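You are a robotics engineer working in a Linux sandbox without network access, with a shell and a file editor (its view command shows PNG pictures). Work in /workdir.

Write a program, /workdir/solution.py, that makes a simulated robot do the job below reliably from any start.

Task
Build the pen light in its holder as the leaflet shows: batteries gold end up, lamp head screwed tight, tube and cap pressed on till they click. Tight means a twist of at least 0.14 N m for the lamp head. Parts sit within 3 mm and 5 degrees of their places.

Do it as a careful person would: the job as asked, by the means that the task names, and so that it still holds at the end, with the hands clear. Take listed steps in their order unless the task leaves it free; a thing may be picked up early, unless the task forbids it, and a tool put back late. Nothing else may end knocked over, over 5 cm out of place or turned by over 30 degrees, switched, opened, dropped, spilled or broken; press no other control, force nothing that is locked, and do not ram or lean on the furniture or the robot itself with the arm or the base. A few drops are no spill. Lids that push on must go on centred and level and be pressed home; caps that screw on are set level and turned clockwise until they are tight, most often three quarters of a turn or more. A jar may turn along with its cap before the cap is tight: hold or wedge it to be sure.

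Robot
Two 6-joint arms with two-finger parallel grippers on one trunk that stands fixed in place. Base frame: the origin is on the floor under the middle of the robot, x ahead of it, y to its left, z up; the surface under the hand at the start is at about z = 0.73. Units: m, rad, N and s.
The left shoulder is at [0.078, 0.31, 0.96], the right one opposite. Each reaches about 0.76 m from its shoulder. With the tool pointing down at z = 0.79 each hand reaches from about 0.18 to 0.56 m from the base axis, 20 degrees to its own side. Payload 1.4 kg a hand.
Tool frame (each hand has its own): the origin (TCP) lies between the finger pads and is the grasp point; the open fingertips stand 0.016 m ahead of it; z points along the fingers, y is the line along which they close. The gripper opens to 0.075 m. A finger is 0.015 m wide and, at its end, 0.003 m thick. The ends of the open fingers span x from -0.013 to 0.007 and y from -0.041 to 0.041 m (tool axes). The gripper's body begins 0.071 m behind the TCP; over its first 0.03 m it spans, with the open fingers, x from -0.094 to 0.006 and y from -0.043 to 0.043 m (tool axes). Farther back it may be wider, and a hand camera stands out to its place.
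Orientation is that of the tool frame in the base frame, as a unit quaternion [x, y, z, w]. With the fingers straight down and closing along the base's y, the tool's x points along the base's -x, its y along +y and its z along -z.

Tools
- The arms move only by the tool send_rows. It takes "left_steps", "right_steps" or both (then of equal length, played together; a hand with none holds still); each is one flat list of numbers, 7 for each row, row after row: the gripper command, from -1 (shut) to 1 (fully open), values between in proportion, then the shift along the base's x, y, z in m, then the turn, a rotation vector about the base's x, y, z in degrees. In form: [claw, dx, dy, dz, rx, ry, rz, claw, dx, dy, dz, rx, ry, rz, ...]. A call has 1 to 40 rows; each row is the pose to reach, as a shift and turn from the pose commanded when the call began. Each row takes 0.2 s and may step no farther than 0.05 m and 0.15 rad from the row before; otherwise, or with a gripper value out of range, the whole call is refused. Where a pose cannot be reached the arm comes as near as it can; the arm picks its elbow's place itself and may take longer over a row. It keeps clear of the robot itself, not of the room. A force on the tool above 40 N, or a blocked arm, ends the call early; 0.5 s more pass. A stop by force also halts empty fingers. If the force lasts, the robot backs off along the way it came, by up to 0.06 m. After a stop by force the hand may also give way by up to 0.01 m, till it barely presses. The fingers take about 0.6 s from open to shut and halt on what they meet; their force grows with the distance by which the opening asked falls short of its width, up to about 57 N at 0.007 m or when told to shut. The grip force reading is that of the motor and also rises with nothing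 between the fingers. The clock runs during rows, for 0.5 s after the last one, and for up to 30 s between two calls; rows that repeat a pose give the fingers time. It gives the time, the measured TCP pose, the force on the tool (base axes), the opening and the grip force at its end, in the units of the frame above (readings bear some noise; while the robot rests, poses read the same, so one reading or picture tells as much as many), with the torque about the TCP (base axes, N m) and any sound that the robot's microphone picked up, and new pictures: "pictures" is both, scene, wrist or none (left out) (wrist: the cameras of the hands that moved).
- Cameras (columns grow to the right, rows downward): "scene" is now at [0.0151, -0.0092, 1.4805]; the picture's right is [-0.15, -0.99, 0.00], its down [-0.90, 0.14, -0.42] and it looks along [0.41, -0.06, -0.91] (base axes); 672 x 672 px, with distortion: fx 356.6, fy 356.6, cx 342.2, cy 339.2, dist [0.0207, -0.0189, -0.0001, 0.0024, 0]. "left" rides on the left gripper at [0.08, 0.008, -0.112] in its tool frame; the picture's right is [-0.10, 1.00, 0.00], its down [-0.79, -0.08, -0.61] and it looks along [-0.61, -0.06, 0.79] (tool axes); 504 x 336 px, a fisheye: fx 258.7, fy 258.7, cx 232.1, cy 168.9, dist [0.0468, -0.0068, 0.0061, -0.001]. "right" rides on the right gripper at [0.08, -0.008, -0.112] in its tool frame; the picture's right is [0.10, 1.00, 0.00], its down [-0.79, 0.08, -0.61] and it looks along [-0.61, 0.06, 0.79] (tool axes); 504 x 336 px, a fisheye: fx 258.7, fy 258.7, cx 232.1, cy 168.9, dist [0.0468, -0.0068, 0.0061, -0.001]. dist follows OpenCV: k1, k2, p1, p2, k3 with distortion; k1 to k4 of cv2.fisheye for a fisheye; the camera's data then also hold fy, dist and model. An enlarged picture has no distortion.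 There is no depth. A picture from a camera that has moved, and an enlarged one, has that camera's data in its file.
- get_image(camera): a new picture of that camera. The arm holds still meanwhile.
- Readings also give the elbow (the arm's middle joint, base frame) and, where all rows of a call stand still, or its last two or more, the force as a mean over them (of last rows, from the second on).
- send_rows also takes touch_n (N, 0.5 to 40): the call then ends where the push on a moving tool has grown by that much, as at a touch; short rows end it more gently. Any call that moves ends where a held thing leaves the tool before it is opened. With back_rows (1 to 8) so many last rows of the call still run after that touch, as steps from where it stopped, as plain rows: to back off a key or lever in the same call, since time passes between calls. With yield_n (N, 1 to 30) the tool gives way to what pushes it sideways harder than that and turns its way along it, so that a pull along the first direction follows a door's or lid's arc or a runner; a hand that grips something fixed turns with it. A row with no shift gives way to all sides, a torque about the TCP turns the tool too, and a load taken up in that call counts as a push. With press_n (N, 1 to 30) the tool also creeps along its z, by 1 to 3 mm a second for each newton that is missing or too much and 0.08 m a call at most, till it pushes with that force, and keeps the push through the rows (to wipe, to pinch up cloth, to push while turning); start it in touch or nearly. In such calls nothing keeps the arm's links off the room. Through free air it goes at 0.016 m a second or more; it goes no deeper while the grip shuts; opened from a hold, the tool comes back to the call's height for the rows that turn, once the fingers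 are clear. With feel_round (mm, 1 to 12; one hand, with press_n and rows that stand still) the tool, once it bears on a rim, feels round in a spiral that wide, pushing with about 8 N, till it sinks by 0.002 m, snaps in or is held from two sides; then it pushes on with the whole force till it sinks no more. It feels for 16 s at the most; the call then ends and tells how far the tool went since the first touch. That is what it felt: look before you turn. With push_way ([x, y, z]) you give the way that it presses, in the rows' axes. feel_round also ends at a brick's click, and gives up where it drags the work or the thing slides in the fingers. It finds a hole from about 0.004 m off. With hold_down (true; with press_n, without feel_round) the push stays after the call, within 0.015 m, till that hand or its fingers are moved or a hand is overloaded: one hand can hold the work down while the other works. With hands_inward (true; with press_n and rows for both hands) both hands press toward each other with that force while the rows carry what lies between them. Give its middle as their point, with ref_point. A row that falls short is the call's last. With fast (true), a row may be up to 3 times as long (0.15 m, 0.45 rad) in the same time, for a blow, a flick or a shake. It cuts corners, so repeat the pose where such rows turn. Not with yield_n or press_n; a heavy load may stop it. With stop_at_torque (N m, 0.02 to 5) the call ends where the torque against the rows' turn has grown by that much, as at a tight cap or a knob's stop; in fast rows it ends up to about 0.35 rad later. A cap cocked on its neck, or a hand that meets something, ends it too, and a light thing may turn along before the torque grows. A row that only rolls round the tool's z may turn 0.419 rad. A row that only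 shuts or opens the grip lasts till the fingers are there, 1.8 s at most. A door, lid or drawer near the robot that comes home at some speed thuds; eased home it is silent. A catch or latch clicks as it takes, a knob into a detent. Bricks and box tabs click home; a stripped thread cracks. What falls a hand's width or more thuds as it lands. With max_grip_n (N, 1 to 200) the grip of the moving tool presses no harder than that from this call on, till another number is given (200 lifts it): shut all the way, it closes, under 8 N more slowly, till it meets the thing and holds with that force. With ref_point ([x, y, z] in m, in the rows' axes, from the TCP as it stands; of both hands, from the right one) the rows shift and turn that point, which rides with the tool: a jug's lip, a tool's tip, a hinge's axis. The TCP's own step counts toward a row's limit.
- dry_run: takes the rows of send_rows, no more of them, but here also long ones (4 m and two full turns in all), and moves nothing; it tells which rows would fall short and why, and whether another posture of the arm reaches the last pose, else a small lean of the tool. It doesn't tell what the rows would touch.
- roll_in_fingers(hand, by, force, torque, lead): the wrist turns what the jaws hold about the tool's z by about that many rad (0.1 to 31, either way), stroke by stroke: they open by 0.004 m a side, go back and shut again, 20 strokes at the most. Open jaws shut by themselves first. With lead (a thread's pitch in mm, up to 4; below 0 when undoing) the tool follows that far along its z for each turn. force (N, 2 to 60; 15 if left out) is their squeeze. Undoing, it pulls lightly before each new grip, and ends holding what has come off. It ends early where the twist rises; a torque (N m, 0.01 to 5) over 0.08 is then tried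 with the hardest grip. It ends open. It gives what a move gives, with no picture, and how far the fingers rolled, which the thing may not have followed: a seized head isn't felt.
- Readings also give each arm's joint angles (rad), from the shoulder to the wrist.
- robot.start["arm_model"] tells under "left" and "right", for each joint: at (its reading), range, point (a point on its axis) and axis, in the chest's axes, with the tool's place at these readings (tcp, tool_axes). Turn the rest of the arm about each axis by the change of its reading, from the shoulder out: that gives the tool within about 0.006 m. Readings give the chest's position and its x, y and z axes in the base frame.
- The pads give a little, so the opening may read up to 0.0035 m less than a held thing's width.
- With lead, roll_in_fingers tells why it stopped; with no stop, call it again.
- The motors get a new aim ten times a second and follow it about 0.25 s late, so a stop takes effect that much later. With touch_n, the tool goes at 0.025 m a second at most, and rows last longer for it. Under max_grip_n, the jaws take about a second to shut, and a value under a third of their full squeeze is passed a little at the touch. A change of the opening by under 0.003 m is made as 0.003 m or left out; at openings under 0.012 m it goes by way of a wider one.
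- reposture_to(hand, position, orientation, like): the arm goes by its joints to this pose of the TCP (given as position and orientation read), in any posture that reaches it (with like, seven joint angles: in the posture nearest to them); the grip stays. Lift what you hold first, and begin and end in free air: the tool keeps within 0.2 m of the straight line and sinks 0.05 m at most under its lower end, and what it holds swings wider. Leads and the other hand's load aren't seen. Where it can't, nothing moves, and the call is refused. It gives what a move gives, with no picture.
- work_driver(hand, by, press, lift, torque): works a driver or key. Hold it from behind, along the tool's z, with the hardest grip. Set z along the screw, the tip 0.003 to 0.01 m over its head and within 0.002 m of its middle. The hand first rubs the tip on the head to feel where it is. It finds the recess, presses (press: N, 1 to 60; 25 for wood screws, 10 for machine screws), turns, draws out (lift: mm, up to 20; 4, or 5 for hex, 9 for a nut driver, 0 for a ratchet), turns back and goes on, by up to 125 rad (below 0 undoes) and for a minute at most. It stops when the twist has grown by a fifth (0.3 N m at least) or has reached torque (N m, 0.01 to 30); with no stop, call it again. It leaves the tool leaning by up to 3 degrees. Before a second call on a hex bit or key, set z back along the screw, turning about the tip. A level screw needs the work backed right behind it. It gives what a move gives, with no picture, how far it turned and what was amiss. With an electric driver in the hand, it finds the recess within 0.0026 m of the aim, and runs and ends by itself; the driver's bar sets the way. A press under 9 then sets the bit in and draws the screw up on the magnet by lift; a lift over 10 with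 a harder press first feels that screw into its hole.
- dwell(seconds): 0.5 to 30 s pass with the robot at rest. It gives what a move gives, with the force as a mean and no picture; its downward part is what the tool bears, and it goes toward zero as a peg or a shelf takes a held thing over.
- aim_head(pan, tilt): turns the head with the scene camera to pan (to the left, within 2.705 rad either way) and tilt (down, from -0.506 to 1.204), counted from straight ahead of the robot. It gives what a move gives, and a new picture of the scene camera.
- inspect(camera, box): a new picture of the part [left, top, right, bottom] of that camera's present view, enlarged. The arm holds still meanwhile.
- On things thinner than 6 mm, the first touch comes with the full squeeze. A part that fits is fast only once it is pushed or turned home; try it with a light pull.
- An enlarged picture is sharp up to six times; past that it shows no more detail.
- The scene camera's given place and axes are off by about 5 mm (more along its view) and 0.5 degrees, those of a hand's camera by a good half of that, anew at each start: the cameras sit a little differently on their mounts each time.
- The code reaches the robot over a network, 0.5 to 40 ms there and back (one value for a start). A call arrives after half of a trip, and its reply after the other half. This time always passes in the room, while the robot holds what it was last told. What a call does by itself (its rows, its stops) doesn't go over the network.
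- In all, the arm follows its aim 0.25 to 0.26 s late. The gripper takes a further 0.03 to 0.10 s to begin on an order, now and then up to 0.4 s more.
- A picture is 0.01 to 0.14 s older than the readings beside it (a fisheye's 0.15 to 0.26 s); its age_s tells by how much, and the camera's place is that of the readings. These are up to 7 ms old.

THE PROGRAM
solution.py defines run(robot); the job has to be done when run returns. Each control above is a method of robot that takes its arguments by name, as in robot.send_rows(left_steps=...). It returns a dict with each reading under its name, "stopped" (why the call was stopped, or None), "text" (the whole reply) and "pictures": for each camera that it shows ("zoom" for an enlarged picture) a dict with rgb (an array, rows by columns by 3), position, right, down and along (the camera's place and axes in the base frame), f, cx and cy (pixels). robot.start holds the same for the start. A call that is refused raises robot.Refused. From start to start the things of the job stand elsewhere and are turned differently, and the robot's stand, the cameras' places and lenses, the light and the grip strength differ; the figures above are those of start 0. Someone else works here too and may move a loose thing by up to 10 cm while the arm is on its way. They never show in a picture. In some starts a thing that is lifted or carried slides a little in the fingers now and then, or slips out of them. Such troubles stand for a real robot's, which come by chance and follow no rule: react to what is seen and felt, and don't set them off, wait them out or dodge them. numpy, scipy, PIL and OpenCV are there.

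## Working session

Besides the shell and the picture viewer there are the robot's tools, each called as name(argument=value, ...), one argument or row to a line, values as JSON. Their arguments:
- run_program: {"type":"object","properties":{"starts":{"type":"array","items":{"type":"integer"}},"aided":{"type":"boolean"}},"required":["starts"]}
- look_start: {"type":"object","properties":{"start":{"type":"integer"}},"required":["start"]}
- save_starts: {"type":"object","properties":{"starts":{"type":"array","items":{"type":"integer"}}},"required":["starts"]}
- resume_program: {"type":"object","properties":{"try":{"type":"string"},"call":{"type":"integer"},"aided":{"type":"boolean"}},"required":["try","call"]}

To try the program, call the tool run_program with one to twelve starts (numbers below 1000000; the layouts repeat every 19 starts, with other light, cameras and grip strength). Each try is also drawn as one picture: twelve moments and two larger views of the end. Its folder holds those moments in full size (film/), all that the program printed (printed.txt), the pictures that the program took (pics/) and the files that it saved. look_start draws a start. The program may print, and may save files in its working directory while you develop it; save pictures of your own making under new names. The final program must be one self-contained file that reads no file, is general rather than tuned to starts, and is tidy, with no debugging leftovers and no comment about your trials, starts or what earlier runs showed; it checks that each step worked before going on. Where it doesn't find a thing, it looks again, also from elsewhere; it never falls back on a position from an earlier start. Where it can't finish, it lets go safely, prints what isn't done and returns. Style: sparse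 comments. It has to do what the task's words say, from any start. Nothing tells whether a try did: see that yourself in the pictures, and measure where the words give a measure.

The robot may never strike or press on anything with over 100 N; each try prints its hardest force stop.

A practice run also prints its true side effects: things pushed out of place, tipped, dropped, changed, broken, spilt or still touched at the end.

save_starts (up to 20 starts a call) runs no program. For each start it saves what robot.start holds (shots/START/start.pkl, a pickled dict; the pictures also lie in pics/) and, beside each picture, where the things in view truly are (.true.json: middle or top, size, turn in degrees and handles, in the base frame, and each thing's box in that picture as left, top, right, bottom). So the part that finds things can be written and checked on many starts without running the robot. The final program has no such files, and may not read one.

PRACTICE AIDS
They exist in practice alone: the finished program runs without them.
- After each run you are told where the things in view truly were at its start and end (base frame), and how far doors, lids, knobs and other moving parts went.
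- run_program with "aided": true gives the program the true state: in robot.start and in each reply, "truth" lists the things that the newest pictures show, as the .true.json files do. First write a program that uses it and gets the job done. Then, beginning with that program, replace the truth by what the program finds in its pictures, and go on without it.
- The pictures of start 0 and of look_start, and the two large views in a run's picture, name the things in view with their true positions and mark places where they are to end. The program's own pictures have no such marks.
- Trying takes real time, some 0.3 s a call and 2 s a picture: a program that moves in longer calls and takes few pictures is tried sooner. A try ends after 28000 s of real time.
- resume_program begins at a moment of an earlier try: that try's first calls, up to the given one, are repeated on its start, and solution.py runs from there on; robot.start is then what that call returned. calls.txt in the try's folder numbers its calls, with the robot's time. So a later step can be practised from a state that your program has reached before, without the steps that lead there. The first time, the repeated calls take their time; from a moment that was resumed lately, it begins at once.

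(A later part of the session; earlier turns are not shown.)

```bash
cd /workdir && cat src/e_arm.py src/g_plan.py
```

```text
# ---------------------------------------------------------------- cameras and arms

TABLE_COLOUR = np.array([161.0, 148.0, 110.0])
STIFFNESS = np.array([80.0, 80, 80, 10, 10, 10])  # N m per rad
FRICTION = np.array([0.008, 0.029, 0.022, 0.021, 0.016, 0.016])  # rad that a joint trails its command
SAG = np.array([0, -0.005, -0.005, 0, 0, 0])
BACKLASH = np.array([0.003, 0.001, 0.001, 0.002, 0.002, 0.002])
SHOULDER_DOWN = np.eye(6)[1]
STRETCHED = BEND + 0.45  # with the elbow straighter than this, it and the shoulder move only in jerks
SLACK = spread(1.5, 0.25)  # of the hand's true pose, beyond what the arm's calibration explains
OPEN = 0.075


class Setback(Exception):
    """A step went wrong and may be tried again."""


class Resistance(Setback):
    """A turn or a push was stopped by what it works against."""


class Camera(Body):
    def __init__(self, robot, name, picture, hand=None):
        u, _, v = np.linalg.svd(np.stack([picture[axis] for axis in ("right", "down", "along")], 1))
        super().__init__(None, pose(picture["position"], u @ v))
        self.attach(hand)
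        self.robot, self.name, self.lens = robot, name, picture
        rgb = np.asarray(picture["rgb"])
        self.size = np.array(rgb.shape[1::-1])
        spots = self.pixels(np.mgrid[0.22:0.75:30j, -0.6:0.6:60j, TABLE:1].reshape(3, -1).T).astype(int)
        spots = spots[((spots >= 0) & (spots < self.size)).all(1)]
        colours = rgb[spots[:, 1], spots[:, 0]] + 1.0
        gain = TABLE_COLOUR / np.median(colours[colours.sum(1) > 0.7 * np.median(colours.sum(1))], 0)
        self.gain = gain / gain.mean()

    def pixels(self, points):
        """Roughly where points lie in the whole picture."""
        local = apply(inv(self.world), points)
        angle = np.minimum(np.arctan2(norm(local[..., :2]), local[..., 2]), 1.5)[..., None]
        radius = angle if self.lens.get("model") == "fisheye" else np.tan(angle)
        return [self.lens["cx"], self.lens["cy"]] + self.lens["f"] * radius * unit(local[..., :2])

    def view(self, point, radius):
        half = self.lens["f"] * radius / norm(point - self.world[:3, 3])
        half = np.clip(half, self.size[0] / 12, self.size.min() / 2 - 1)
        middle = np.clip(self.pixels(point), half + 0.5, self.size - half - 0.5)
        reply = self.robot.inspect(camera=self.name, box=np.r_[middle - half, middle + half].tolist())
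        return View(reply["pictures"]["zoom"], self, self.gain)


class Arm:
    """q holds the joints as read and aim as commanded; hand is where the tool is believed to truly be."""

    def __init__(self, robot, side, belief, arms):
        self.robot, self.side, self.belief, self.arms = robot, side, belief, arms
        self.q = self.aim = self.joints_in(robot.start)
        self.offset, self.sag, self.friction = np.zeros(6), SAG, FRICTION
        self.rocking = np.full(6, 1.8)
        self.opening, self.width, self.held, self.snapped = OPEN, OPEN, None, False
        self.hand = Body(palm_shape(), tool_pose(side, self.q))
        self.fingers = [Body(finger_shape(sign), pose(), self.hand) for sign in (1, -1)]
        self.camera = Camera(robot, side, robot.start["pictures"][side], self.hand)
        self.foot = Body(None, pose())
        belief.reset(self, np.diag(np.radians([0.7, 0.6, 0.8, 4, 1.5, 2.5]) ** 2))
        belief.reset(self.foot, spread([15, 12, 7], 0))
        belief.reset(self.camera, spread(2.5, 0.25))
        belief.reset(self.hand, SLACK)
        belief.carry(self.hand, [self.foot, self], np.c_[np.eye(6), jacobian(side, self.q)], SLACK)
        self.read(robot.start)

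    @property
    def other(self):
        return next(arm for arm in self.arms if arm is not self)

    def nudge(self, step):
        self.offset = self.offset + step

    def joints_in(self, reply):
        angles, mirror = reply[self.side + "_joint angles"], 1 if self.side == "right" else -1
        return np.array([mirror * angles[0], angles[1], angles[3], angles[4],
                         mirror * (np.pi / 2 - angles[5]), mirror * angles[6]])

    def pose_at(self, q):
        return self.foot.T @ tool_pose(self.side, q + self.offset)

    def readings_for(self, poses):
        return joints_for(self.side, inv(self.foot.T) @ poses) - self.offset

    def joints(self, T):
        """The readings at which the hand truly has the pose T, going by where it truly is now."""
        q = self.readings_for(moved(T, gap(self.hand.T, self.pose_at(self.q))))
        if not ((q > Q_LOW + 0.02) & (q < Q_HIGH - 0.02)).all():
            raise Setback("a pose is out of reach")
        return q

    def rates(self, point):
        """How a point that rides with the hand moves with each joint."""
        _, points, axes = chain(self.side, self.q + self.offset)
        return np.cross(axes, point - points).T

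    def read(self, reply, driven=False):
        old, new = self.q, self.joints_in(reply)
        new = np.where(driven | (np.abs(new - old) > 0.0035), new, old)  # an idle joint only rattles
        keep = np.exp(-np.abs(new - old).sum())
        self.hand.T = moved(self.pose_at(new), keep * gap(self.pose_at(old), self.hand.T))
        before, after = (jacobian(self.side, q + self.offset) for q in (old, new))
        weights = np.c_[keep * np.eye(6), (1 - keep) * np.eye(6), after - keep * before]
        noise = (1 - keep ** 2) * SLACK + after * (driven * BACKLASH) ** 2 @ after.T
        self.belief.carry(self.hand, [self.hand, self.foot, self], weights, noise)
        self.q, self.reply, self.width = new, reply, reply[self.side + "_width"]
        for finger, sign in zip(self.fingers, (1, -1)):
            finger.T = pose([0, sign * self.width / 2, 0])

    def strides(self, start, end):
        step = gap(tool_pose(self.side, start), tool_pose(self.side, end))
        return np.linspace(start, end, int(max(norm(step[:3]) / 0.045, norm(step[3:]) / 0.14)) + 2)[1:]

    def play(self, path, **options):
        """Commands a row for each set of joint angles, or more where one would be too long."""
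        path = np.clip([self.aim, *path], Q_LOW + 0.005, Q_HIGH - 0.005)
        path = np.concatenate([self.strides(*pair) for pair in zip(path, path[1:])])
        for at in range(0, len(path), 40):
            start, rows = tool_pose(self.side, self.aim), []
            for q in path[at:at + 40]:
                step = gap(start, tool_pose(self.side, q))
                rows += [2 * self.opening / OPEN - 1, *step[:3], *np.degrees(step[3:])]
            try:
                reply = self.robot.send_rows(**{self.side + "_steps": [float(x) for x in rows]}, **options)
            except self.robot.Refused as refusal:
                raise Setback(f"a move was refused: {refusal}") from refusal
            self.read(reply, np.abs(path - self.q - self.sag).max(0) > 0.8 * self.friction)
            self.snapped |= "snap" in reply["text"] or "click" in reply["text"]
            stop = reply["stopped"] or "out of reach" * ("out of reach" in reply["text"])
            self.aim = q
            if stop:
                self.rebase(reply)
                self.other.rebase(reply)
            if self.held and ("left the tool" in stop or self.width < 0.003):
                name, self.held = self.held.kind.name, None
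                raise Setback(f"the {name} slipped out of the fingers")
            if stop:
                resisted = "torque" in stop or "blocked" in stop
                raise (Resistance if resisted else Setback)(f"the {self.side} arm: {stop}")

    def rebase(self, reply):
        """A call that ends early leaves the command unknown. Sets it to where the arm is."""
        self.aim = self.joints_in(reply)
        T = tool_pose(self.side, self.aim)
        with suppress(self.robot.Refused):
            self.read(self.robot.reposture_to(
                hand=self.side, position=T[:3, 3].tolist(), like=list(reply[self.side + "_joint angles"]),
                orientation=Rotation.from_matrix(T[:3, :3]).as_quat().tolist()))
            note("rebased", mrad(self.q - self.aim))  #DBG

    def move(self, *stops, pace=1.0, rest=2, **options):
        """Commands straight joint paths through the stops, eased at both ends of each."""
        path = [self.aim]
        for stop in stops:
            start = path[-1]
            speeds = np.array([jacobian(self.side, q) @ (stop - start) for q in np.linspace(start, stop, 4)])
            count = int(max(norm(speeds[:, :3]).max() / 0.03, norm(speeds[:, 3:]).max() / 0.09) / pace) + 1
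            share = np.arange(1, count + 1)[:, None] / count
            path += list(start + (stop - start) * share ** 2 * (3 - 2 * share))
        self.play(path[1:] + path[-1:] * rest, **options)

    def follow(self, *goals, force=0, **options):
        """Takes the joints through the goals, commanding each ahead by what its friction takes."""
        path = np.array([self.q, *goals])
        ways = np.clip(np.diff(path, axis=0) / 0.001, -1, 1)
        leads = self.sag + self.friction * ways + [self.lean(q, PAD, force) for q in goals]
        self.move(self.q + leads[0], *(path[1:] + leads), **options)
        return ways[-1]

    def catch_up(self, goal):
        """Commands those joints further that friction has left short of the goal."""
        for _ in range(2):
            short = goal - self.q
            short *= (np.abs(short) > 0.008) & (short * (self.aim - self.q - self.sag) > 0)
            if short.any():
                self.move(self.aim + np.clip(short, -0.025, 0.025), pace=0.5)

    def sweep(self, *goals):
        """Follows a path through free air, and learns the friction from where the lighter joints stop."""
        way = self.follow(*goals).astype(int) * [1, 0, 1, 1, 1, 1]
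        short = np.clip(goals[-1] - self.q, -0.01, 0.01)
        self.sag = self.sag + 0.15 * short * way ** 2
        self.friction = np.clip(self.friction + 0.15 * short * way, 0.6 * FRICTION, 1.6 * FRICTION)
        self.catch_up(goals[-1])

    def slide(self, T):
        """Moves the hand slowly and straight toward a true pose. Gives the joints aimed at."""
        step = gap(self.hand.T, T)
        count = int(max(norm(step[:3]) / 0.008, np.abs(self.joints(T) - self.q).max() / 0.025)) + 1
        goals = [self.joints(moved(self.hand.T, step * (k + 1) / count)) for k in range(count)]
        self.follow(*goals, pace=0.5)
        return goals[-1]

    def glide(self, T):
        self.catch_up(self.slide(T))

    def over(self, goal, height):
        """The pose from which lowering the shoulder by that height leads to the goal."""
        twist = jacobian(self.side, self.joints(goal) + self.offset)[:, 1]
        return moved(goal, twist * height / twist[2])

    def trim(self, goal, tip, within):
        """Aims a point of the tool from just over its goal, so that lowering the shoulder takes it there.

        True if there was nothing to correct."""
        for count in range(4):
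            here = apply(self.hand.T, tip)
            way, rates = apply(goal, tip) - here, self.rates(here)
            level = (np.eye(3) - np.outer(rates[:, 1] / rates[2, 1], UP))[:2]
            miss, effects = level @ way, level @ rates[:, 3:5]
            askew = norm(gap(self.hand.T, self.over(goal, -way[2]))[3:5])
            note("  miss", miss, "above", -way[2], "lean", round(np.degrees(askew), 1) + .1)  #DBG
            if norm(miss) < within and askew < 0.04 and 0.001 < -way[2] < 0.016:
                return count == 0
            change = np.linalg.solve(effects, miss)
            if askew + norm(change) < 0.04 and 0.003 < rates[2, 3:5] @ change - way[2] < 0.015:
                needed = norm((effects * change).T) > 0.45 * within
                self.settle(self.q + [0, 0, 0, *change, 0], np.array([3, 4])[needed])
            else:
                if not 0.004 < (self.q - self.joints(goal))[1] * rates[2, 1] < 0.014:
                    self.glide(self.over(goal, 0.009))
                self.settle(self.joints(goal), [0, 2, 3, 4, 5])
        return False

    def dip(self, goal):
        """Inches the shoulder at least as low as the goal needs, and the wrist till the fingers point at it."""
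        for within in np.linspace(0.0007, 0.0025, 30):
            here, axes, change = apply(self.hand.T, PAD), goal[:3, :3].T, np.zeros(6)
            way, rates = axes @ (apply(goal, PAD) - here), axes @ self.rates(here)
            change[[1, 3, 4]] = np.linalg.solve(rates[:, [1, 3, 4]], way)
            if change[1] < 0.002:
                change[[1, 3, 4]] = 0, *np.linalg.solve(rates[:2, 3:5], way[:2])
            sense = np.sign(change) * (norm((rates * change).T) > within)
            note("  dip", way, mrad(change), mrad(self.aim - self.q), "cam", float(apply(self.hand.T, PALM_POINTS)[:, 2].min() - TABLE))  #DBG
            if not sense.any():
                break
            slack = np.maximum(0.5 * self.friction - sense * (self.aim - self.q - self.sag), 0)
            self.move(self.aim + sense * (slack + np.clip(np.abs(change), 0.003, 0.012)), pace=0.2)

    def turn(self, T, centre, angles, **options):
        """Takes the hand through the pose T turned by each angle about an upright axis."""
        self.follow(*(self.joints(pose(centre) @ spin(angle) @ pose(-centre) @ T) for angle in angles), **options)

    def settle(self, goal, joints):
        """Rocks the commands of some joints ever less about their goal, so that friction leaves them there."""
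        chosen = np.isin(np.arange(6), joints)
        middle = np.where(chosen, goal, self.q) + self.sag
        swings = np.linspace(self.rocking, 0.8, 14) * chosen * self.friction * [1, 1, -1, 1, -1, 1]
        wanted = goal - self.q
        self.play([(self.aim + middle) / 2, middle, *(middle + swing * (-1) ** k for k, swing in enumerate(swings)),
                   middle, middle])
        short = chosen * (goal - self.q)
        stuck = chosen & (np.abs(short - wanted) < 0.25 * np.abs(wanted))
        self.rocking = np.clip(self.rocking + 0.25 * stuck - 0.03 * chosen, 1.8, 2.6)
        self.sag = self.sag + 0.5 * np.clip(short, -0.02, 0.02)

    def lower(self, depth, force=4, within=0.001):
        """Lowers the tool by the shoulder alone, or till it meets about that force.

        If the shoulder has just gone down, the lead that it needed then is the measure of its friction."""
        begin = apply(self.hand.T, PAD)
        rate = -self.rates(begin)[2, 1]
        lead = friction = (self.aim - self.q - self.sag)[1]
        if lead < 0.6 * FRICTION[1]:
            lead, friction = 0.7 * FRICTION[1], 1.25 * FRICTION[1]
        aim = self.q + self.sag + lead * SHOULDER_DOWN
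        for _ in range(9):
            left = apply(self.hand.T, PAD)[2] - begin[2] + depth
            if left < within or (aim - self.q - self.sag)[1] > friction + force * rate / STIFFNESS[1]:
                break
            before, aim = aim, aim + max(left / rate, 0.003) * SHOULDER_DOWN
            self.move(*np.linspace(before, aim, 4))

    def lean(self, q, point, force):
        """How far the commands must lie beyond the joints to bear straight down at a point of the tool."""
        T, points, axes = chain(self.side, q + self.offset)
        return -force * np.cross(axes, apply(T, point) - points)[:, 2] / STIFFNESS

    def push(self, point, way, forces):
        """Lowers a point of the tool that far and bears down on it with each force in turn. True at a click."""
        start = self.q + self.sag
        start[1] += self.friction[1] - way / self.rates(point)[2, 1]
        lean = 1.12 * self.lean(self.q, apply(inv(self.hand.T), point), 1)  # the links give a little too
        for force in forces:
            ramp = np.arange(0, force + 1, 2)
            with suppress(Resistance):
                self.play(start + np.outer([*ramp, force, *ramp[::-1]], lean))
            note("pressed", force, apply(self.hand.T, PAD) - point)  #DBG
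            if self.snapped:
                return True
        return False

    def relax(self):
        self.move(self.q + self.sag, pace=0.5)

    def set_jaws(self, opening, squeeze=200):
        self.opening = min(opening, OPEN)
        self.play([self.aim] * 3, max_grip_n=squeeze)


# ---------------------------------------------------------------- planning grasps and ways

SPIN_STEP = 6
SPINS = np.array([spin(angle) for angle in range(0, 360, SPIN_STEP)])
PALM_POINTS, FINGER_POINTS = palm_shape().cloud(0.022), finger_shape(1).cloud(0.02)
WRIST_POINTS = Shape().box(-92, -30, -29, 29, -29, 29, ANY).cloud(0.04)
FOREARM_POINTS = Shape().box(-28, 28, -32, 32, -150, 25, ANY).cloud(0.04)
HOVER = 0.035
EASY_MARGIN = np.array([0.4, 0.4, 0.41, 0.4, 0.5, 0.4])  # rad from the joints' limits
LEAST_MARGIN = np.array([0.08, 0.08, 0.05, 0.08, 0.18, 0.08])

# start and goal are the part's poses, grasp is the tool's pose in the part's frame.
Plan = namedtuple("Plan", "cost arm grasp start goal", defaults=(np.inf, None, None, None, None))


def hand_points(opening):
    finger = FINGER_POINTS + [0, opening / 2, 0]
    return np.r_[PALM_POINTS, finger, finger * [1, -1, 1]]


def wide_enough(kind):
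    return 2 * kind.radius + 0.02


def apply_each(poses, points):
    return points @ poses[:, :3, :3].transpose(0, 2, 1) + poses[:, None, :3, 3]


def arm_points(arm, poses, local):
    """For each tool pose, where these points of the tool lie, and points of the wrist and forearm."""
    wrists, bends = wrist_pose(arm.side, poses), np.nan_to_num(joints_for(arm.side, poses)[:, 3:4]) + BEND
    forearms = wrists @ pose(-WRIST * UP)
    forearms[:, :3, :3] = wrists[:, :3, :3] @ Rotation.from_euler("y", -bends).as_matrix()
    return np.hstack([apply_each(poses, local), apply_each(wrists, WRIST_POINTS), apply_each(forearms, FOREARM_POINTS)])


def blindness(arm, sights):
    """A cost for lines of sight, given as points in the tool frame, that the hand is in the way of."""
    return 100 * np.clip(0.025 - arm.hand.shape.distance(sights).min(1), 0, 0.035)


def ways_round(part, T):
    """Poses that differ from T only by the part's symmetry."""
    ends = [pose(), part.kind.end_for_end] if part.reversible else [pose()]
    return np.concatenate([T @ end @ SPINS for end in ends])


@lru_cache
def grasps(kind):
    """Tool poses in the part's frame, each with its cost."""
    turns = tool_axes(0, np.arange(-180, 180, 4 if kind.height > 0.04 else 1.5))
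    options = [(pose(height * UP - R @ pad, R), cost) for height, pad, cost in kind.holds for R in turns]
    return [(grasp, cost) for grasp, cost in options if kind.shape.distance(apply(grasp, PALM_POINTS)).min() > 0.01]


class Planner:
    def __init__(self, scene):
        self.scene = scene
        self.failures = []  # arms and tool poses that didn't get round a part

    def room(self, points, ignored):
        """How far the points lie from whatever is on the table, or from just under its top."""
        scene = self.scene
        cells = np.moveaxis((points - np.r_[BENCH[0], TABLE]) / CELL, -1, 0)
        free = ndimage.map_coordinates(scene.distances, cells, order=1, mode="nearest")
        free = np.minimum(free, points[..., 2] - TABLE + 0.003)
        for body in scene.things + scene.hands:
            if not any(link in ignored for link in body.lineage()):
                near = norm(points - body.middle) < body.radius + 0.04
                free[near] = np.minimum(free[near], body.shape.distance(apply(inv(body.world), points[near])))
        return free

    def strain(self, arm, poses, seat=None):
        """A cost that grows as the joints near their limits, at the poses or hovering over them."""
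        motions = seat.approach(arm) if seat else [pose(HOVER * UP)]
        q = arm.readings_for(np.array([poses] + [motion @ poses for motion in motions]))
        margin = np.nan_to_num(np.minimum(q - Q_LOW, Q_HIGH - q)).min(0)
        tight = np.maximum(EASY_MARGIN - margin, 0) ** 2
        cost = (25 * tight + 200 * tight ** 2).sum(-1) + 0.3 * q[0, ..., 4] ** 2
        return np.where((margin > LEAST_MARGIN).all(-1), cost, np.inf)

    def costs(self, arm, poses, part, seat=None):
        """The strain of each tool pose, and a cost for coming close to anything but the part."""
        cost = self.strain(arm, poses, seat)
        fine = np.isfinite(cost)
        if fine.any():
            points = arm_points(arm, poses[fine], hand_points(wide_enough(part.kind)))
            doubt = np.minimum(0.001 + 0.07 * norm(points - apply_each(poses[fine], PAD_END[None])), 0.016)
            spare = (self.room(points, [arm.hand, part]) / doubt).min(1)
            cost[fine] += np.where(spare > 0.5, 3 * np.maximum(2 - spare, 0) ** 2, np.inf)
        for failed, T in self.failures:
            cost += 4 * (failed is arm) * (np.abs((poses - T) * [1, 1, 1, 6]).max((1, 2)) < 0.35)
        return cost

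    def carrier(self, part, goals, seat=None, sweep=0, care=1.0):
        """A function that gives the best way to bring the part from a pose to one of the goals.

        sweep: by how many degrees it is to be turned clockwise there.
        care: how much a firm hold counts, and views of the part's lower end."""
        holds, hold_costs = map(np.array, zip(*grasps(part.kind)))
        options = []
        for arm in self.scene.arms:
            seen = np.linalg.inv(holds @ arm.camera.T)
            aside = np.clip(-np.arctan2(seen[:, 1, 3], seen[:, 2, 3]) - 0.5, 0, 0.4)
            end_on = (unit(seen[:, :3, 3]) * seen[:, :3, 2]).sum(1) ** 16
            costs = care * (hold_costs + 15 * aside + 5 * end_on)
            least = costs + self.strain(arm, goals @ holds[:, None], seat).min(1)
            options += [(least[k], costs[k], arm, k) for k in np.flatnonzero(np.isfinite(least))]
        options.sort(key=lambda option: option[0])

        @lru_cache(None)
        def leaving(arm, k):
            poses, sight = goals @ holds[k], np.linspace(goals[0, :3, 3], arm.other.camera.world[:3, 3], 20)
            costs = self.costs(arm, poses, part, seat)
            if seat:
                costs += blindness(arm, (sight - poses[:, None, :3, 3]) @ poses[:, :3, :3])
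            costs = np.max([np.roll(costs, n) for n in range(round(sweep / SPIN_STEP) + 1)], 0)
            return costs.min(), goals[costs.argmin()]

        def carry(start, limit=np.inf):
            starts, best = ways_round(part, start), Plan(limit)
            for least, cost, arm, k in options:
                if least >= best.cost:
                    break
                strain = self.strain(arm, starts @ holds[k]).min()
                if least + strain < best.cost and cost + leaving(arm, k)[0] + strain < best.cost:
                    taking, (onward, goal) = self.costs(arm, starts @ holds[k], part), leaving(arm, k)
                    if cost + taking.min() + onward < best.cost:
                        best = Plan(cost + taking.min() + onward, arm, holds[k], starts[taking.argmin()], goal)
            return best

        return carry

    def in_place(self, part):
        """The best way to take hold of a part where it is."""
        plan = self.carrier(part, part.world @ SPINS)(part.world)
        if not plan.arm:
            raise Setback(f"there is no room to take hold of the {part.kind.name}")
        return plan._replace(start=plan.goal)

    def flat_on(self, part):
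        """The best way to bring the fingers' flat underside just over the part's top."""
        starts = part.world @ SPINS
        grasp = pose((part.kind.height + 0.007) * UP, tool_axes(0, FLAT_TILT)) @ pose(-FINGER_FLAT)
        plans = [Plan(cost, arm, grasp, start) for arm in self.scene.arms
                 for cost, start in zip(self.costs(arm, starts @ grasp, part), starts) if np.isfinite(cost)]
        if not plans:
            raise Setback(f"there is no room over the {part.kind.name}")
        return min(plans, key=lambda plan: plan.cost)

    def vantage(self, arm, point, sink, turn):
        """Joints at which the hand's camera has a close, level view, while the other hand may sink and turn."""
        other, R, rise = arm.other, tool_axes(0, 52), TABLE + 0.205 - point[2]
        stands = [pose([-away, 0, rise] - R @ arm.camera.T[:3, 3], R) for away in (0.27, 0.32, 0.38)]
        poses = np.concatenate([pose(point) @ SPINS @ stand for stand in stands])
        eyes, points = (poses @ arm.camera.T)[:, :3, 3], arm_points(arm, poses, hand_points(OPEN))
        points = np.hstack([apply(pose(point + up * UP) @ spin(angle), points - point)
                            for up in {0, sink} for angle in {0, turn}])
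        room = self.room(points, [arm.hand]).min(1)
        costs = (self.strain(arm, poses) + 100 * np.maximum(0.06 - room, 0) + 10 * norm(eyes - point)
                 + blindness(other, apply(inv(other.hand.T), np.linspace(point, eyes, 20, axis=1)))
                 + (unit(eyes - point) @ unit(other.camera.world[:3, 3] - point)) ** 2)
        note("vantage", arm.side, float(costs.min()) + .1, float(room[costs.argmin()]), costs.argmin() * 6)  #DBG
        return arm.joints(poses[costs.argmin()]) if costs.min() < 8 else arm.q

    def berths(self, part):
        """Poses in which the part can be left on a free spot of the table, each with a cost."""
        grid = np.mgrid[0.32:0.58:0.04, -0.4:0.41:0.04, TABLE:1].reshape(3, -1).T
        rings = np.array([ring(radius, 0.012, count=24) for radius in np.arange(0, 0.11, 0.015)])
        free = self.room(grid[:, None, None] + rings, [part] + self.scene.hands).min(2) > 0.014
        sizes, spots = 0.015 * np.logical_and.accumulate(free, 1).sum(1), []
        for k in np.argsort(0.05 * norm(np.abs(grid) - [0.42, 0.2, TABLE]) - sizes):
            if sizes[k] > part.radius + 0.01 and all(norm(grid[k] - spot) > 0.11 for spot in spots):
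                spots.append(grid[k])
        slim = part.kind.height / part.kind.radius
        return [(pose(spot) @ T, 0.25 * T[2, 2] ** 2 * slim + 3 * (1 - T[2, 2]) / slim)
                for spot in spots[:6] for T in part.kind.resting_poses(30, part.reversible)]

    def detour(self, part, carry_on, limit):
        """The best way to lay the part where it can be taken better. The cost includes the way on from there."""
        carry_back, best = self.carrier(part, ways_round(part, part.world), care=0.3), Plan(limit)
        for T, cost in sorted(self.berths(part), key=lambda berth: berth[1]):
            back = carry_back(T, best.cost - cost)
            if back.arm:
                cost += back.cost + carry_on(T, min(best.cost - cost - back.cost, 40)).cost
                if cost < best.cost - 0.01:
                    best = back._replace(cost=cost, start=back.goal, goal=back.start)
        return best

    def berth_for_held(self, arm):
        part, best = arm.held, (np.inf, None)
        for T, cost in self.berths(part):
            goals = ways_round(part, T)
            costs = cost + self.costs(arm, raised(goals, 0.004) @ inv(part.T), part)
            if costs.min() < best[0]:
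                best = costs.min(), goals[costs.argmin()]
        if best[1] is None:
            raise Setback(f"there is no room to put the {part.kind.name} down")
        return best[1]

    def route(self, arm, goal):
        """Joint stops that lead to the goal, with the arm lifted at the shoulder as far as is needed."""
        local = hand_points(arm.width)
        if arm.held:
            local = np.r_[local, apply(arm.held.T, arm.held.shape.cloud(0.015))]

        def clearance(path):
            poses = np.array([arm.pose_at(q) for q in path])
            return poses[:, :3, 3], self.room(arm_points(arm, poses, local), [arm.hand]).min(1)

        ends = list(zip(*clearance([arm.q, goal])))

        def shortfall(a, b, count):
            places, room = clearance(np.linspace(a, b, count))
            wanted = np.min([clear - 0.004 + 0.15 * norm(places - end) for end, clear in ends], 0)
            return max((np.minimum(wanted, 0.035) - room).max(), 0)

        lifts = np.outer([0, 0.08, 0.18, 0.3, 0.45, 0.65], -SHOULDER_DOWN)
        outs, ins = ([(q + lift, shortfall(q, q + lift, 8), -lift[1]) for lift in lifts] for q in (arm.q, goal))
        routes = [(max(bad_out, bad_in, shortfall(a, b, 24)) + 0.003 * (up + down), a, b)
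                  for a, bad_out, up in outs for b, bad_in, down in ins]
        return [*min(routes, key=lambda route: route[0])[1:], goal]
```

```bash
cd /workdir && cat src/c_parts.py src/f_scene.py
```

```text
# ---------------------------------------------------------------- the things of the job

def holder_shape():
    return Shape().box(-30, 30, -30, 30, 0, 36, DARK).box(-11.7, 11.7, -52, 52, 0, 4, DARK)


def battery_shape():
    profile = [(0, 0), (5.15, 0), (5.15, 31), (5.15, 43.6), (0, 43.6)]
    shape = Shape().lathe(profile, [GREEN, GREEN, GOLD, GOLD], {2: GREEN})
    return shape.drum(5.15, 0, 31).drum(5.15, 29, 43.6, False)


def grip_shape():
    body = [ring(7.5, -55, 10.5, 24), ring(7.5, -13.5, 10.5, 24), ring(6, -12, 10.5, 24)]
    neck = [(15.55, -12), (15.55, -4), (15.3, -3), (15.3, 0), (13.5, 0), (0, 0)]
    return (Shape().loft(body + [ring(0, -12, 0, 24)], [ANY] * 3).solid(body, False)
            .lathe(neck, [ANY, NONE, ANY, ANY, NONE], {4: LIGHT}).drum(15.3, -14, 0, False))


def head_shape():
    profile = [(0, 0), (18.9, 0), (19.3, 3), (19.3, 20.3), (18.9, 23.3), (14.5, 23.3), (14.5, 30.3),
               (13, 31.8), (0, 31.8)]
    return (Shape().lathe(profile, [DARK] * 5 + [ANY] * 3, {5: DARK})
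            .drum(18.9, 0, 23.3).drum(14.3, 21, 30.5).drum(5.5, 30, 35.5, False))


def tube_shape():
    profile = [(0, 0), (17, 0), (17, 3), (17, 109), (17, 112), (0, 112)]
    shape = Shape(opaque=False).lathe(profile, [ANY, ANY, GLASS, ANY, ANY], dict.fromkeys(range(1, 5), ANY))
    return shape.lathe([(14.9, 8), (14.9, 104)], [GLASS]).drum(17, 0, 112)


def liner_shape():
    profile = [(0, 0), (12.8, 0), (14.1, 0), (14.1, 100), (12.8, 100), (0, 100)]
    return Shape().lathe(profile, [NONE, RED, RED, RED, NONE], {1: LIGHT, 4: LIGHT}).drum(14.1, 0, 100)


def cap_shape():
    profile = [(0, 0), (17.4, 0), (19.8, 0), (19.8, 16.1), (17, 19), (0, 19)]
    return Shape().lathe(profile, [NONE] + [RED] * 4, {1: ANY}).drum(19.8, 0, 16.1).drum(17, 0, 19)


def finger_shape(sign):
    cuts = [(-88, 7, 2, 25, -57), (-51, 7, 1.5, 19, -40), (-37, 7.5, 1.2, 12.6, -25),
            (-18, 6.5, 0, 6.8, -2), (-10.8, 7.5, 0, 4.5, 6), (-3, 7.5, 0.1, 2.8, 16)]
    rings = [(rect(*cut) * [1, sign, 1])[::sign] for cut in cuts]
    shape = Shape().loft(rings + [np.tile(rings[-1].mean(0), (4, 1))], [NONE] * 2 + [DARK] * 4, spacing=0.0015)
    for pair in zip(rings, rings[1:]):
        shape.solid(pair)
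    return shape


def palm_shape():
    camera = [(x, y, z) for x, z in [(92, -102), (68, -118), (74, -138), (100, -117)] for y in (-20, 20)]
    shape = Shape().solid(camera)
    for *sides, low, high in [(-90, 7, -50, 50, -85, -57), (-75, -13, -31, 31, -200, -85),
                              (-13, 72, -15, 15, -140, -120)]:
        shape.solid([rect(*sides, low), rect(*sides, high)])
    return shape


class Kind:
    """A kind of thing. Its frame lies in the middle of its lower end, with z along its axis.

    rests: the tilts at which it can lie on a table, each with the turn after which it looks the same.
    holds: heights on its axis, each with the point of the tool that may go there and a cost."""

    def __init__(self, name, colour, shape, rests, holds=(), squeeze=25):
        self.name, self.colour, self.shape = name, colour, shape
        self.rests, self.holds, self.squeeze = rests, holds, squeeze
        self.radius, self.height = norm(shape.corners[:, :2]).max(), shape.corners[:, 2].max()
        self.end_for_end = pose(self.height * UP, exp_rot([np.pi, 0, 0]))

    def resting_poses(self, step, reversible=True):
        """How it can rest on a level surface, its middle over the origin."""
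        for tilt, period in self.rests.items():
            period = period if reversible else period and 360
            R = exp_rot([0, np.radians(tilt), 0])
            T = pose([-R[0, 2] * self.height / 2, 0, -(self.shape.corners @ R[2]).min()], R)
            yield from (spin(angle - period / 2) @ T for angle in range(0, period or 1, step))


PAD, PAD_END, PAD_TIP = np.array([[0.001, 0, 0.008], [0.004, 0, 0.0125], [0.001, 0, 0.019]])
FINGER_FLAT, FLAT_TILT = np.array([-0.018, 0, -0.002]), 51  # at this tilt the fingers' underside is level
HOLDER = Kind("holder", "dark", holder_shape(), {0: 180})
GRIP = Kind("grip", None, grip_shape(), {})
BLOCK = Kind("battery block", "block", Shape().box(-65, 65, -22, 22, 0, 18, ANY), {0: 180})
BATTERY = Kind("battery", "green", battery_shape(), {0: 0, 90: 360, 180: 0},
               [(0.037, PAD, 0), (0.038, PAD_END, 1)])
HEAD = Kind("lamp head", "dark", head_shape(), {0: 0, 90: 360, 161: 360},
            [(0.015, PAD, 0), (0.02, PAD_END, 2), (0.031, PAD_END, 7)])
TUBE = Kind("clear tube", "glass", tube_shape(), {0: 0, 90: 180},
            [(0.05, PAD, 0), (0.075, PAD, 0.5), (0.095, PAD, 0.7), (0.06, PAD_END, 3), (0.1, PAD_END, 4)])
LINER = Kind("pink liner", "pink", liner_shape(), {0: 0, 90: 180}, [(0.09, PAD, 0), (0.09, PAD_END, 3)], 10)
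CAP = Kind("end cap", "pink", cap_shape(), {0: 0, 90: 360, 180: 0},
           [(0.013, PAD, 0), (0.012, PAD_END, 2), (0.006, PAD, 3), (0.014, PAD_TIP, 12)], 20)

NECK = pose([0, 0, 0.091])  # the top of the grip, in its holder
TUBE_TOP = pose(TUBE.height * UP)
SLOTS = [pose([x, 0, 0.005]) for x in (-0.04, 0, 0.04)]
CHAMBERS = [spin(angle) @ pose([0.0075, 0, 0]) for angle in (0, 120, 240)]


class Part(Body):
    def __init__(self, kind, T, parent=None):
        super().__init__(kind.shape, T, parent)
        self.kind, self.reversible = kind, kind.rests.get(90) == 180

    @property
    def loose(self):
        return not self.parent or self.parent.kind is BLOCK

    def choose_top(self, way):
        """Of two ends that look alike, the one that lies that way is the top from now on."""
        if self.world[:3, 2] @ way < 0:
            self.T = self.T @ self.kind.end_for_end
        self.reversible = False


# ---------------------------------------------------------------- finding things

BENCH = np.array([[0.21, -0.66], [0.9, 0.66]])
BENCH_MIDDLE = np.array([0.5, 0, TABLE])
CELL = 0.006
ON_TABLE = spread([4, 4, 0.1], [0.2, 0.2, 6])
IN_HOLDER = spread([0.7, 0.7, 0.1], [0.5, 0.5, 1])


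def slippage(part):
    """The covariance of a held part's pose: it slides between the pads and pivots about them."""
    lever = np.eye(6)
    lever[:3, 3:] = np.cross(np.eye(3), part.T[:3, 3] - PAD).T
    return lever @ spread([2.2, 0.3, 2.2], [0.7, 2.5, 0.7]) @ lever.T


def within_reach(point):
    near = min(norm((point - shoulder)[:2]) for shoulder in SHOULDER.values()) < 0.76
    return near and (point[:2] > BENCH[0] - 0.07).all() and (point[:2] < BENCH[1]).all()


def grown(mask, pixels):
    return cv2.dilate(np.uint8(mask > 0), np.ones((2 * pixels + 1, 2 * pixels + 1))) > 0


class Survey:
    """A picture of the bench, split by how its colours differ from the table's."""

    def __init__(self, view, table=None):
        spots = view.project(np.mgrid[0.25:0.7:20j, -0.4:0.4:30j, TABLE:1].reshape(3, 1, -1).T)
        self.view, self.table = view, np.median(view.sample(view.rgb, spots), 0) if table is None else table
        logs = np.log((view.rgb + 6) / (self.table + 6))
        red, blue, light = logs[..., 0] - logs[..., 1], logs[..., 2] - logs[..., 1], logs.mean(2)
        masks = {"pink": (red > 0.25) & (blue > 0.12),
                 "dark": ((light < -0.9) | (light < -0.5) & (blue > 0.03)) & (np.abs(red) < 0.25),
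                 "glass": (blue > 0.15) & (blue < 0.5) & (red < -0.04) & (red > -0.25) & (light > -0.6),
                 "green": (red < -0.1) & (blue < 0),
                 "gold": blue - red < -0.3,
                 "wood": (red + 0.1 * light > 0.05) & (blue < -0.05),
                 "other": (blue > 0.14) | (red < -0.12) | (light < -1)}
        self.masks = {name: ~grown(~grown(mask, 1), 1) for name, mask in masks.items()}
        patches = ndimage.label(self.masks["wood"] | grown(self.masks["green"], 2))[0]
        self.masks["block"] = np.isin(patches, patches[self.masks["green"]])

    def stamp(self, body, family):
        """Weights that favour the colour on a body and its absence round it, and their corner."""
        marks = self.view.draw([body] + family)
        around = grown(marks, 3)
        left, top, wide, high = cv2.boundingRect(np.uint8(around))
        inside, around = (mask[top:top + high, left:left + wide] for mask in (marks == 1, around))
        rim = around & ~inside
        return inside / max(inside.sum(), 1) - rim / max(rim.sum(), 1), left, top

    def patches(self, colour, known):
        return np.where(grown(self.view.draw(known), 1), 0.4, self.masks[colour]).astype(np.float32)

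    def likeness(self, body, family, patches):
        stamp, left, top = self.stamp(body, family)
        return (stamp * patches[top:top + stamp.shape[0], left:left + stamp.shape[1]]).sum()

    def share(self, colour, points):
        """How many of the points show the colour, from 0 to 1."""
        return self.view.sample(np.uint8(self.masks[colour]), self.view.project(points[None])).mean()

    def candidates(self, body, family, patches):
        """Poses on the table whose silhouettes match the patches, best first."""
        view, found = self.view, []
        _, _, stats, middles = cv2.connectedComponentsWithStats(np.uint8(patches == 1))
        for (x, y, wide, high, area), middle in zip(stats[1:], middles[1:]):
            if area < 10 or not within_reach(view.on_level([middle[0], y + high], TABLE)):
                continue
            for T in body.kind.resting_poses(10):
                body.T = pose(TABLE * UP) @ T
                level = body.middle[2]
                body.nudge(view.on_level(middle, level) - body.middle)
                stamp, left, top = self.stamp(body, family)
                if not 0 < 0.15 * (stamp > 0).sum() < area:
                    break
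                anchor = np.clip(np.round(middle).astype(int) - [left, top], 0, np.array(stamp.shape[::-1]) - 1)
                margin = max(stamp.shape)
                x0, y0, x1, y1 = (max(edge - out, 0) for out in (margin, margin // 4) for edge in (x, y))
                match = cv2.filter2D(patches[y0:y + high + margin, x0:x + wide + margin], -1, stamp,
                                     anchor=anchor.tolist())
                window = match[y1 - y0:y - y0 + high + margin // 4, x1 - x0:x - x0 + wide + margin // 4]
                _, score, _, best = cv2.minMaxLoc(window)
                body.nudge(view.on_level(np.add(best, [x1, y1]), level) - body.middle)
                if score > 0.3 and within_reach(body.middle):
                    found.append((score, body.T))
        return [T for _, T in sorted(found, key=lambda pair: -pair[0])]

    def obstacles(self, known, hands):
        """For cells over the bench, the distance to whatever else may be standing on it."""
        view = self.view
        unknown = ~(grown(view.draw(known), 3) | grown(view.draw(hands), 25))
        low, tall = (ndimage.binary_opening(mask & unknown, iterations=2)
                     for mask in (self.masks["wood"] | self.masks["other"], self.masks["other"]))
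        low = ndimage.binary_closing(low, iterations=6)
        cells = np.moveaxis(np.mgrid[BENCH[0, 0]:BENCH[1, 0]:CELL, BENCH[0, 1]:BENCH[1, 1]:CELL, 0:1], 0, -1)[:, :, 0]
        layers = []
        for height in np.arange(0, 0.3, CELL):
            mask = low if height < 0.065 else tall
            layers.append(view.sample(mask.astype(np.uint8), view.project(cells + (TABLE + height) * UP)) > 0)
        filled = np.logical_and.accumulate(np.stack(layers, -1), -1)
        return ndimage.distance_transform_edt(~filled) * CELL - CELL / 2


class Scene:
    """What is known of the bench, kept up to date by pictures."""

    def __init__(self, robot):
        self.belief, self.arms = Belief(), []
        self.arms += [Arm(robot, side, self.belief, self.arms) for side in SIDES]
        self.camera = Camera(robot, "scene", robot.aim_head(pan=0, tilt=0.95)["pictures"]["scene"])
        self.belief.reset(self.camera, spread(3.5, 0.35))
        self.things = []
        self.distances = None

    @property
    def hands(self):
        return [body for arm in self.arms for body in [arm.hand] + arm.fingers]

    def add(self, body, cov):
        self.things.append(body)
        self.belief.reset(body, cov)
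        return body

    def forget(self, body):
        for thing in self.family(body):
            self.things.remove(thing)
            self.belief.drop(thing)

    def family(self, body):
        return [thing for thing in self.things if body in thing.lineage()]

    def loose(self, kind):
        """A thing of that kind that isn't built in, or None."""
        return next((thing for thing in self.things if thing.kind is kind and thing.loose), None)

    def tally(self, views, bodies):
        """How many points of the bodies' outlines the views confirm, and of how many."""
        lines = [Outline(view, body, self.things + self.hands) for view in views for body in bodies]
        return sum(line.support() * len(line) for line in lines), max(sum(map(len, lines)), 20)

    def match(self, views, *groups):
        bodies = sum(groups, [])
        fit = self.belief.fit(bodies + [view.camera for view in views], self.things + self.hands)
        for view in views:
            for group in groups:
                fit.search(view, group)
        fit.refine(views, bodies)
        return fit

    def confirm(self, views, *groups, need=0.55):
        """Learns from the views if they show each group of bodies about where it is expected."""
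        belief = self.belief
        links = [link for body in sum(groups, [view.camera for view in views]) for link in body.lineage()]
        shaky = [(arm.hand, spread(0.3, 0.07)) for arm in self.arms if arm.hand in links]
        shaky += [(arm.held, slippage(arm.held) / 50) for arm in self.arms if arm.held in links]
        settled, best = belief.cov, None
        for doubt in (1, 200):
            belief.cov = settled.copy()
            for body, cov in shaky:
                belief.loosen(body, doubt * cov)
            fit = self.match(views, *groups)
            support = min(np.divide(*self.tally(views, group)) for group in groups)
            if support >= need:
                best, need = (fit, fit.away(), belief.cov), support + 0.06
            fit.undo()
            if support > 0.85 or not shaky:
                break
        belief.cov = settled
        if best:
            fit, change, belief.cov = best
            fit.shift(change)
            belief.absorb(fit)
        return best is not None

    def close_up(self, camera, bodies, margin=0.025):
        points = np.concatenate([apply(body.world, body.shape.corners) for body in bodies])
        middle = (points.min(0) + points.max(0)) / 2
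        return camera.view(middle, norm(points - middle).max() + margin)

    def see(self, camera, *groups, need=0.55):
        return self.confirm([self.close_up(camera, sum(groups, []))], *groups, need=need)

    def find(self, survey, kind):
        """Looks closer at the likeliest places of a thing, and adds it where it fits best."""
        known = self.things + self.hands
        body = self.add(Part(kind, pose()), ON_TABLE)
        family = [self.add(Part(GRIP, NECK, body), IN_HOLDER)] if kind is HOLDER else []
        candidates = survey.candidates(body, family, survey.patches(kind.colour, known))
        for _ in range(7):
            if not candidates:
                break
            middles = np.array([Body(body.shape, T).middle for T in candidates])
            spots = survey.view.on_level(survey.view.project(middles), TABLE)
            near, tilts = norm(spots - spots[0]) < 0.04, np.round([T[2, 2] for T in candidates], 1)
            close = Survey(survey.view.camera.view(middles[0], 0.16), survey.table)
            patches, tried = close.patches(kind.colour, known), []
            for k in np.concatenate([np.flatnonzero(near & (tilts == tilt))[:8] for tilt in set(tilts)]):
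                body.T = candidates[k]
                fit = self.match([close.view], [body] + family)
                seen, count = self.tally([close.view], [body] + family)
                tried.append((k, 2 * seen - count, count, close.likeness(body, family, patches), body.T[2, 2]))
                fit.undo()
            ks, edges, counts, likeness, upright = np.transpose(tried)
            best = np.argmax(edges / counts.max() + 2 * likeness + 0.15 * upright)
            body.T = candidates[int(ks[best])]
            note("try", kind.name, body.middle, *[f"{u:.0f}:{e / c:.2f}/{l:.2f}" for u in set(upright.round()) for _, e, c, l, _ in [max((t for t in tried if round(t[4]) == u), key=lambda t: t[1] / counts.max() + 2 * t[3])]])  #DBG
            if likeness[best] > 0.4 and self.confirm([close.view], [body] + family):
                for slot in SLOTS * (kind is BLOCK):
                    if close.share("green", apply(body.T @ slot, ring(0.002, 0.014))) > 0.3:
                        self.add(Part(BATTERY, slot, body), spread([0.4, 0.4, 0.1], 1.5))
                note("found", kind.name, body.middle, round(np.degrees(np.arccos(np.clip(body.T[2, 2], -1, 1)))), len(self.family(body)))  #DBG
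                return
            candidates = [T for T, done in zip(candidates, near) if not done]
        self.forget(body)

    def search(self, survey):
        """Looks for whatever isn't accounted for."""
        for kind in (LINER, HOLDER, BLOCK, HEAD, TUBE, CAP, BATTERY):
            if sum(thing.kind is kind for thing in self.things) < (len(CHAMBERS) if kind is BATTERY else 1):
                self.find(survey, kind)

    def take_stock(self):
        """Looks over the bench, and finds anew what is no longer where it was."""
        survey = Survey(self.camera.view(BENCH_MIDDLE, 0.56))
        for thing in [thing for thing in self.things if not thing.parent and thing.kind is not HOLDER]:
            family = self.family(thing)
            others = [other for other in self.things + self.hands if other not in family]
            if survey.likeness(thing, family[1:], survey.patches(thing.kind.colour, others)) < 0.3:
                self.forget(thing)
        self.search(survey)
        self.distances = survey.obstacles(self.things, self.hands)

    def seated(self, kind, base, T, way=0.0):
        """Adds the part of that kind if it is seen on the base, near the pose T or up to that way over it."""
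        stack = base.lineage()
        self.belief.loosen(stack[-2], IN_HOLDER)
        if kind is BATTERY:
            view = self.close_up(self.camera, stack)
            part = self.add(Part(kind, T, base), spread(0.5, 1))
            self.confirm([view], stack)
            note("gold", [round(Survey(view, TABLE_COLOUR).share("gold", apply(base.world @ raised(c, -.04), ring(0.0035, kind.height))), 2) for c in CHAMBERS])  #DBG
            there = Survey(view, TABLE_COLOUR).share("gold", apply(part.world, ring(0.0035, kind.height))) > 0.4
        else:
            part = self.add(Part(kind, T, base), spread([1, 1, max(600 * way, 4)], [2, 2, 0]))
            cameras = [arm.camera for arm in self.arms] + [self.camera]
            there = sum(self.see(camera, stack, [part], need=0.5) for camera in cameras) >= 2
        note("seated", there, part.T[:3, 3], part.T[:2, 2] / 1000 * 57.3)  #DBG
        if not there:
            self.forget(part)
        return part if there else None
```

```bash
cd /workdir && cat dev/t dev/g dev/m2; ls runs | tail -20; ls runs/084_start75 | head; sed -n 1,80p dev/hooks.py
```

```text
#!/bin/bash
# t START t0 t1 : compact log
d=$(ls -d /workdir/runs/*_start$1 | tail -1)
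awk -v a=$2 -v b=$3 '{t=$1+0} t>=a && t<=b' $d/log.txt | grep -v "stops so far: [0-9]*$" | cut -c1-110 | sed 's/  */ /g; s/above//; s/ lean//; s/mm//g; s/miss //' | paste -sd'|' | sed -E 's/\|([0-9]+s) v/\n\1 v/g; s/\|[0-9]+s/ |/g; s/  +/ /g'
#!/bin/bash
# g START PATTERN : grep newest log compactly
d=$(ls -d /workdir/runs/*_start$1 | tail -1)
grep -E "${2:-pen |depth|PRINT|PLAN|pressed|REJ}" $d/log.txt | cut -c1-130 | sed 's/  */ /g; s/mm//g; s/ -\?0\.0\]/]/'
#!/usr/bin/env python3
# m2 START:N ... : montage of (double) overlays
import sys,glob,os
from PIL import Image
H=int(os.environ.get('W',380)); ims=[]
for a in sys.argv[1:]:
    s,n=a.split(':'); m=Image.open(sorted(glob.glob(f'/workdir/runs/*_start{s}'))[-1]+f'/v{int(n):03}.jpg'); ims.append(m.resize((H*m.width//m.height,H),Image.LANCZOS))
x=y=0; P=[]
for m in ims:
    if x+m.width>max(1540,2*H): x=0; y+=H
    P.append((x,y)); x+=m.width
o=Image.new('RGB',(max(p[0]+m.width for p,m in zip(P,ims)),y+H))
for p,m in zip(P,ims): o.paste(m,p)
o.save('/workdir/tmp/a.png')
084_start72
084_start73
084_start74
084_start75
084_start76
084_start77
084_start78
084_start79
084_start91
085_start77
086_start51
087_start77
088_start51
089_start77
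090_start51
091_start77
092_start77
093_start77
094_start77
095_start51
calls.txt
film
film.png
log.txt
pics
printed.txt
replies.pkl
solution.py
v001.jpg
v002.jpg

# ======== development hooks
import time as _time, traceback as _tb, pickle as _pk
from PIL import Image as _Image
_S = dict(n=0, t=0, truth={}, job=None, said=set())
def _fmt(x):
    if isinstance(x, np.ndarray):
        k = np.array([1e3] * 3 + [57.3] * 3)[:len(x)]
        return "[" + " ".join(f"{v:.1f}" for v in x * k) + "]"
    if isinstance(x, float) and abs(x) < 0.099 and x: return f"{x * 1e3:.1f}mm"
    if isinstance(x, float): return f"{x:.2f}"
    return str(x)
def note(*a): print(f"{_S['t']:.0f}s", *map(_fmt, a))
def mrad(q): return str(np.round(np.array(q) * 1e3).astype(int).tolist())
def truth(job, *names):
    r = job.scene.camera.robot
    if 'truth' not in r.start: return ''
    r.get_image(camera='scene'); t = _S['truth']; t = t['things'] if isinstance(t, dict) else t; out = 'TRUE'
    for n in names:
        c = [x for x in t if x['name'].endswith(n)]
        if c: x = max(c, key=lambda x: x['centre'][2]); out += f" {n[-4:]} {mrad(x['centre'])} y{x['yaw']:.0f} t{x['tilt']}"
    return out
def _overlay(view, bodies, occ):
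    im = np.clip(view.rgb, 0, 255).astype(np.uint8).copy()
    for b in bodies:
        o = Outline(view, b, occ)
        if not len(o): continue
        off, cl = o.offsets(1.5)
        for u, f, c in zip(o.pixels, off, cl):
            cv2.circle(im, tuple(np.round(u * 8).astype(int).tolist()), 9, (0, 255, 0) if abs(f) < 1.5 and c > .15 else (255, 0, 0), -1, cv2.LINE_AA, 3)
    return im[::-1, ::-1] if view.camera.world[2, 1] > 0 else im
_confirm = Scene.confirm
def _c(self, views, *groups, **k):
    view = views[0]; b = groups[-1][0]; before = inv(view.camera.world) @ b.world; snap = {'n': 0}
    def shot():
        snap['im'] = np.hstack([cv2.resize(np.ascontiguousarray(_overlay(v, sum(groups, []), self.things + self.hands)), (view.size, view.size)) for v in views]); snap['t'] = [self.tally([v], g) for v in views for g in groups]
        snap['d'] = view.camera.world[:3, :3] @ gap(before, inv(view.camera.world) @ b.world)[:3]
    def match(v, *g):
        f = Scene.match(self, v, *g); shot(); snap['n'] += 1
        return f
    self.match = match
    try: ok = _confirm(self, views, *groups, **k)
    finally: del self.match
    if ok: shot()
    _S['n'] += 1; a = groups[0][0]
    _Image.fromarray(snap['im']).save(f"v{_S['n']:03}.jpg", quality=88)
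    note(f"   v{_S['n']} {''.join(v.camera.name[0] for v in views)} {a.kind.name[-4:] if a.kind else ''}", *[f"{a / n:.2f}/{n}" for a, n in snap['t']], snap['d'], '*' * (snap['n'] - 1), "" if ok else "REJECTED")
    return ok
Scene.confirm = _c
class _Robot:
    def __init__(s, r): s.r = r; s.start = r.start; s.Refused = r.Refused; _pk.dump(dict(r.start), open('replies.pkl', 'wb'))
    def __getattr__(s, name):
        def call(**k):
            r = getattr(s.r, name)(**k); _S['t'] = r.get('time', _S['t'])
            _pk.dump((name, k, {**r, 'pictures': {c: {**p, 'rgb': None} for c, p in r.get('pictures', {}).items()}}), open('replies.pkl', 'ab'))
            if r.get('truth'): _S['truth'] = r['truth']
            if name not in ('inspect', 'aim_head', 'get_image'):
                ex = [l for l in r['text'].split('\n') if l and not l.startswith(('left_', 'left joints', 'right_', 'right joints', 'chest', 'head', 'time', 'stops so'))]
                ex = [l for l in ex if l not in _S.setdefault('said', set()) or 'heard' in l or 'stopped' in l]; _S['said'].update(ex)
                if ex: note('TEXT', ' | '.join(ex)[:300])
            return r
        return call
_run = run
_print = print
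def print(*a, **k):
    _print(*a, **k)
    if 'file' not in k: note('PRINT', *a)
def run(robot):
    t = _time.process_time()
    try: _run(_Robot(robot))
    except Exception: print(_tb.format_exc()[-900:])
    note('cpu', int(_time.process_time() - t))
_STATES = {}
def _restore(robot):
    import io, base64, zlib
    class U(_pk.Unpickler):
        def persistent_load(s, k): return robot if k == 'robot' else eval(k)
    t = min(_STATES, key=lambda t: abs(t - robot.start['time']))
    scene, base = U(io.BytesIO(zlib.decompress(base64.b64decode(_STATES[t])))).load()
    return Handler(scene), base
```

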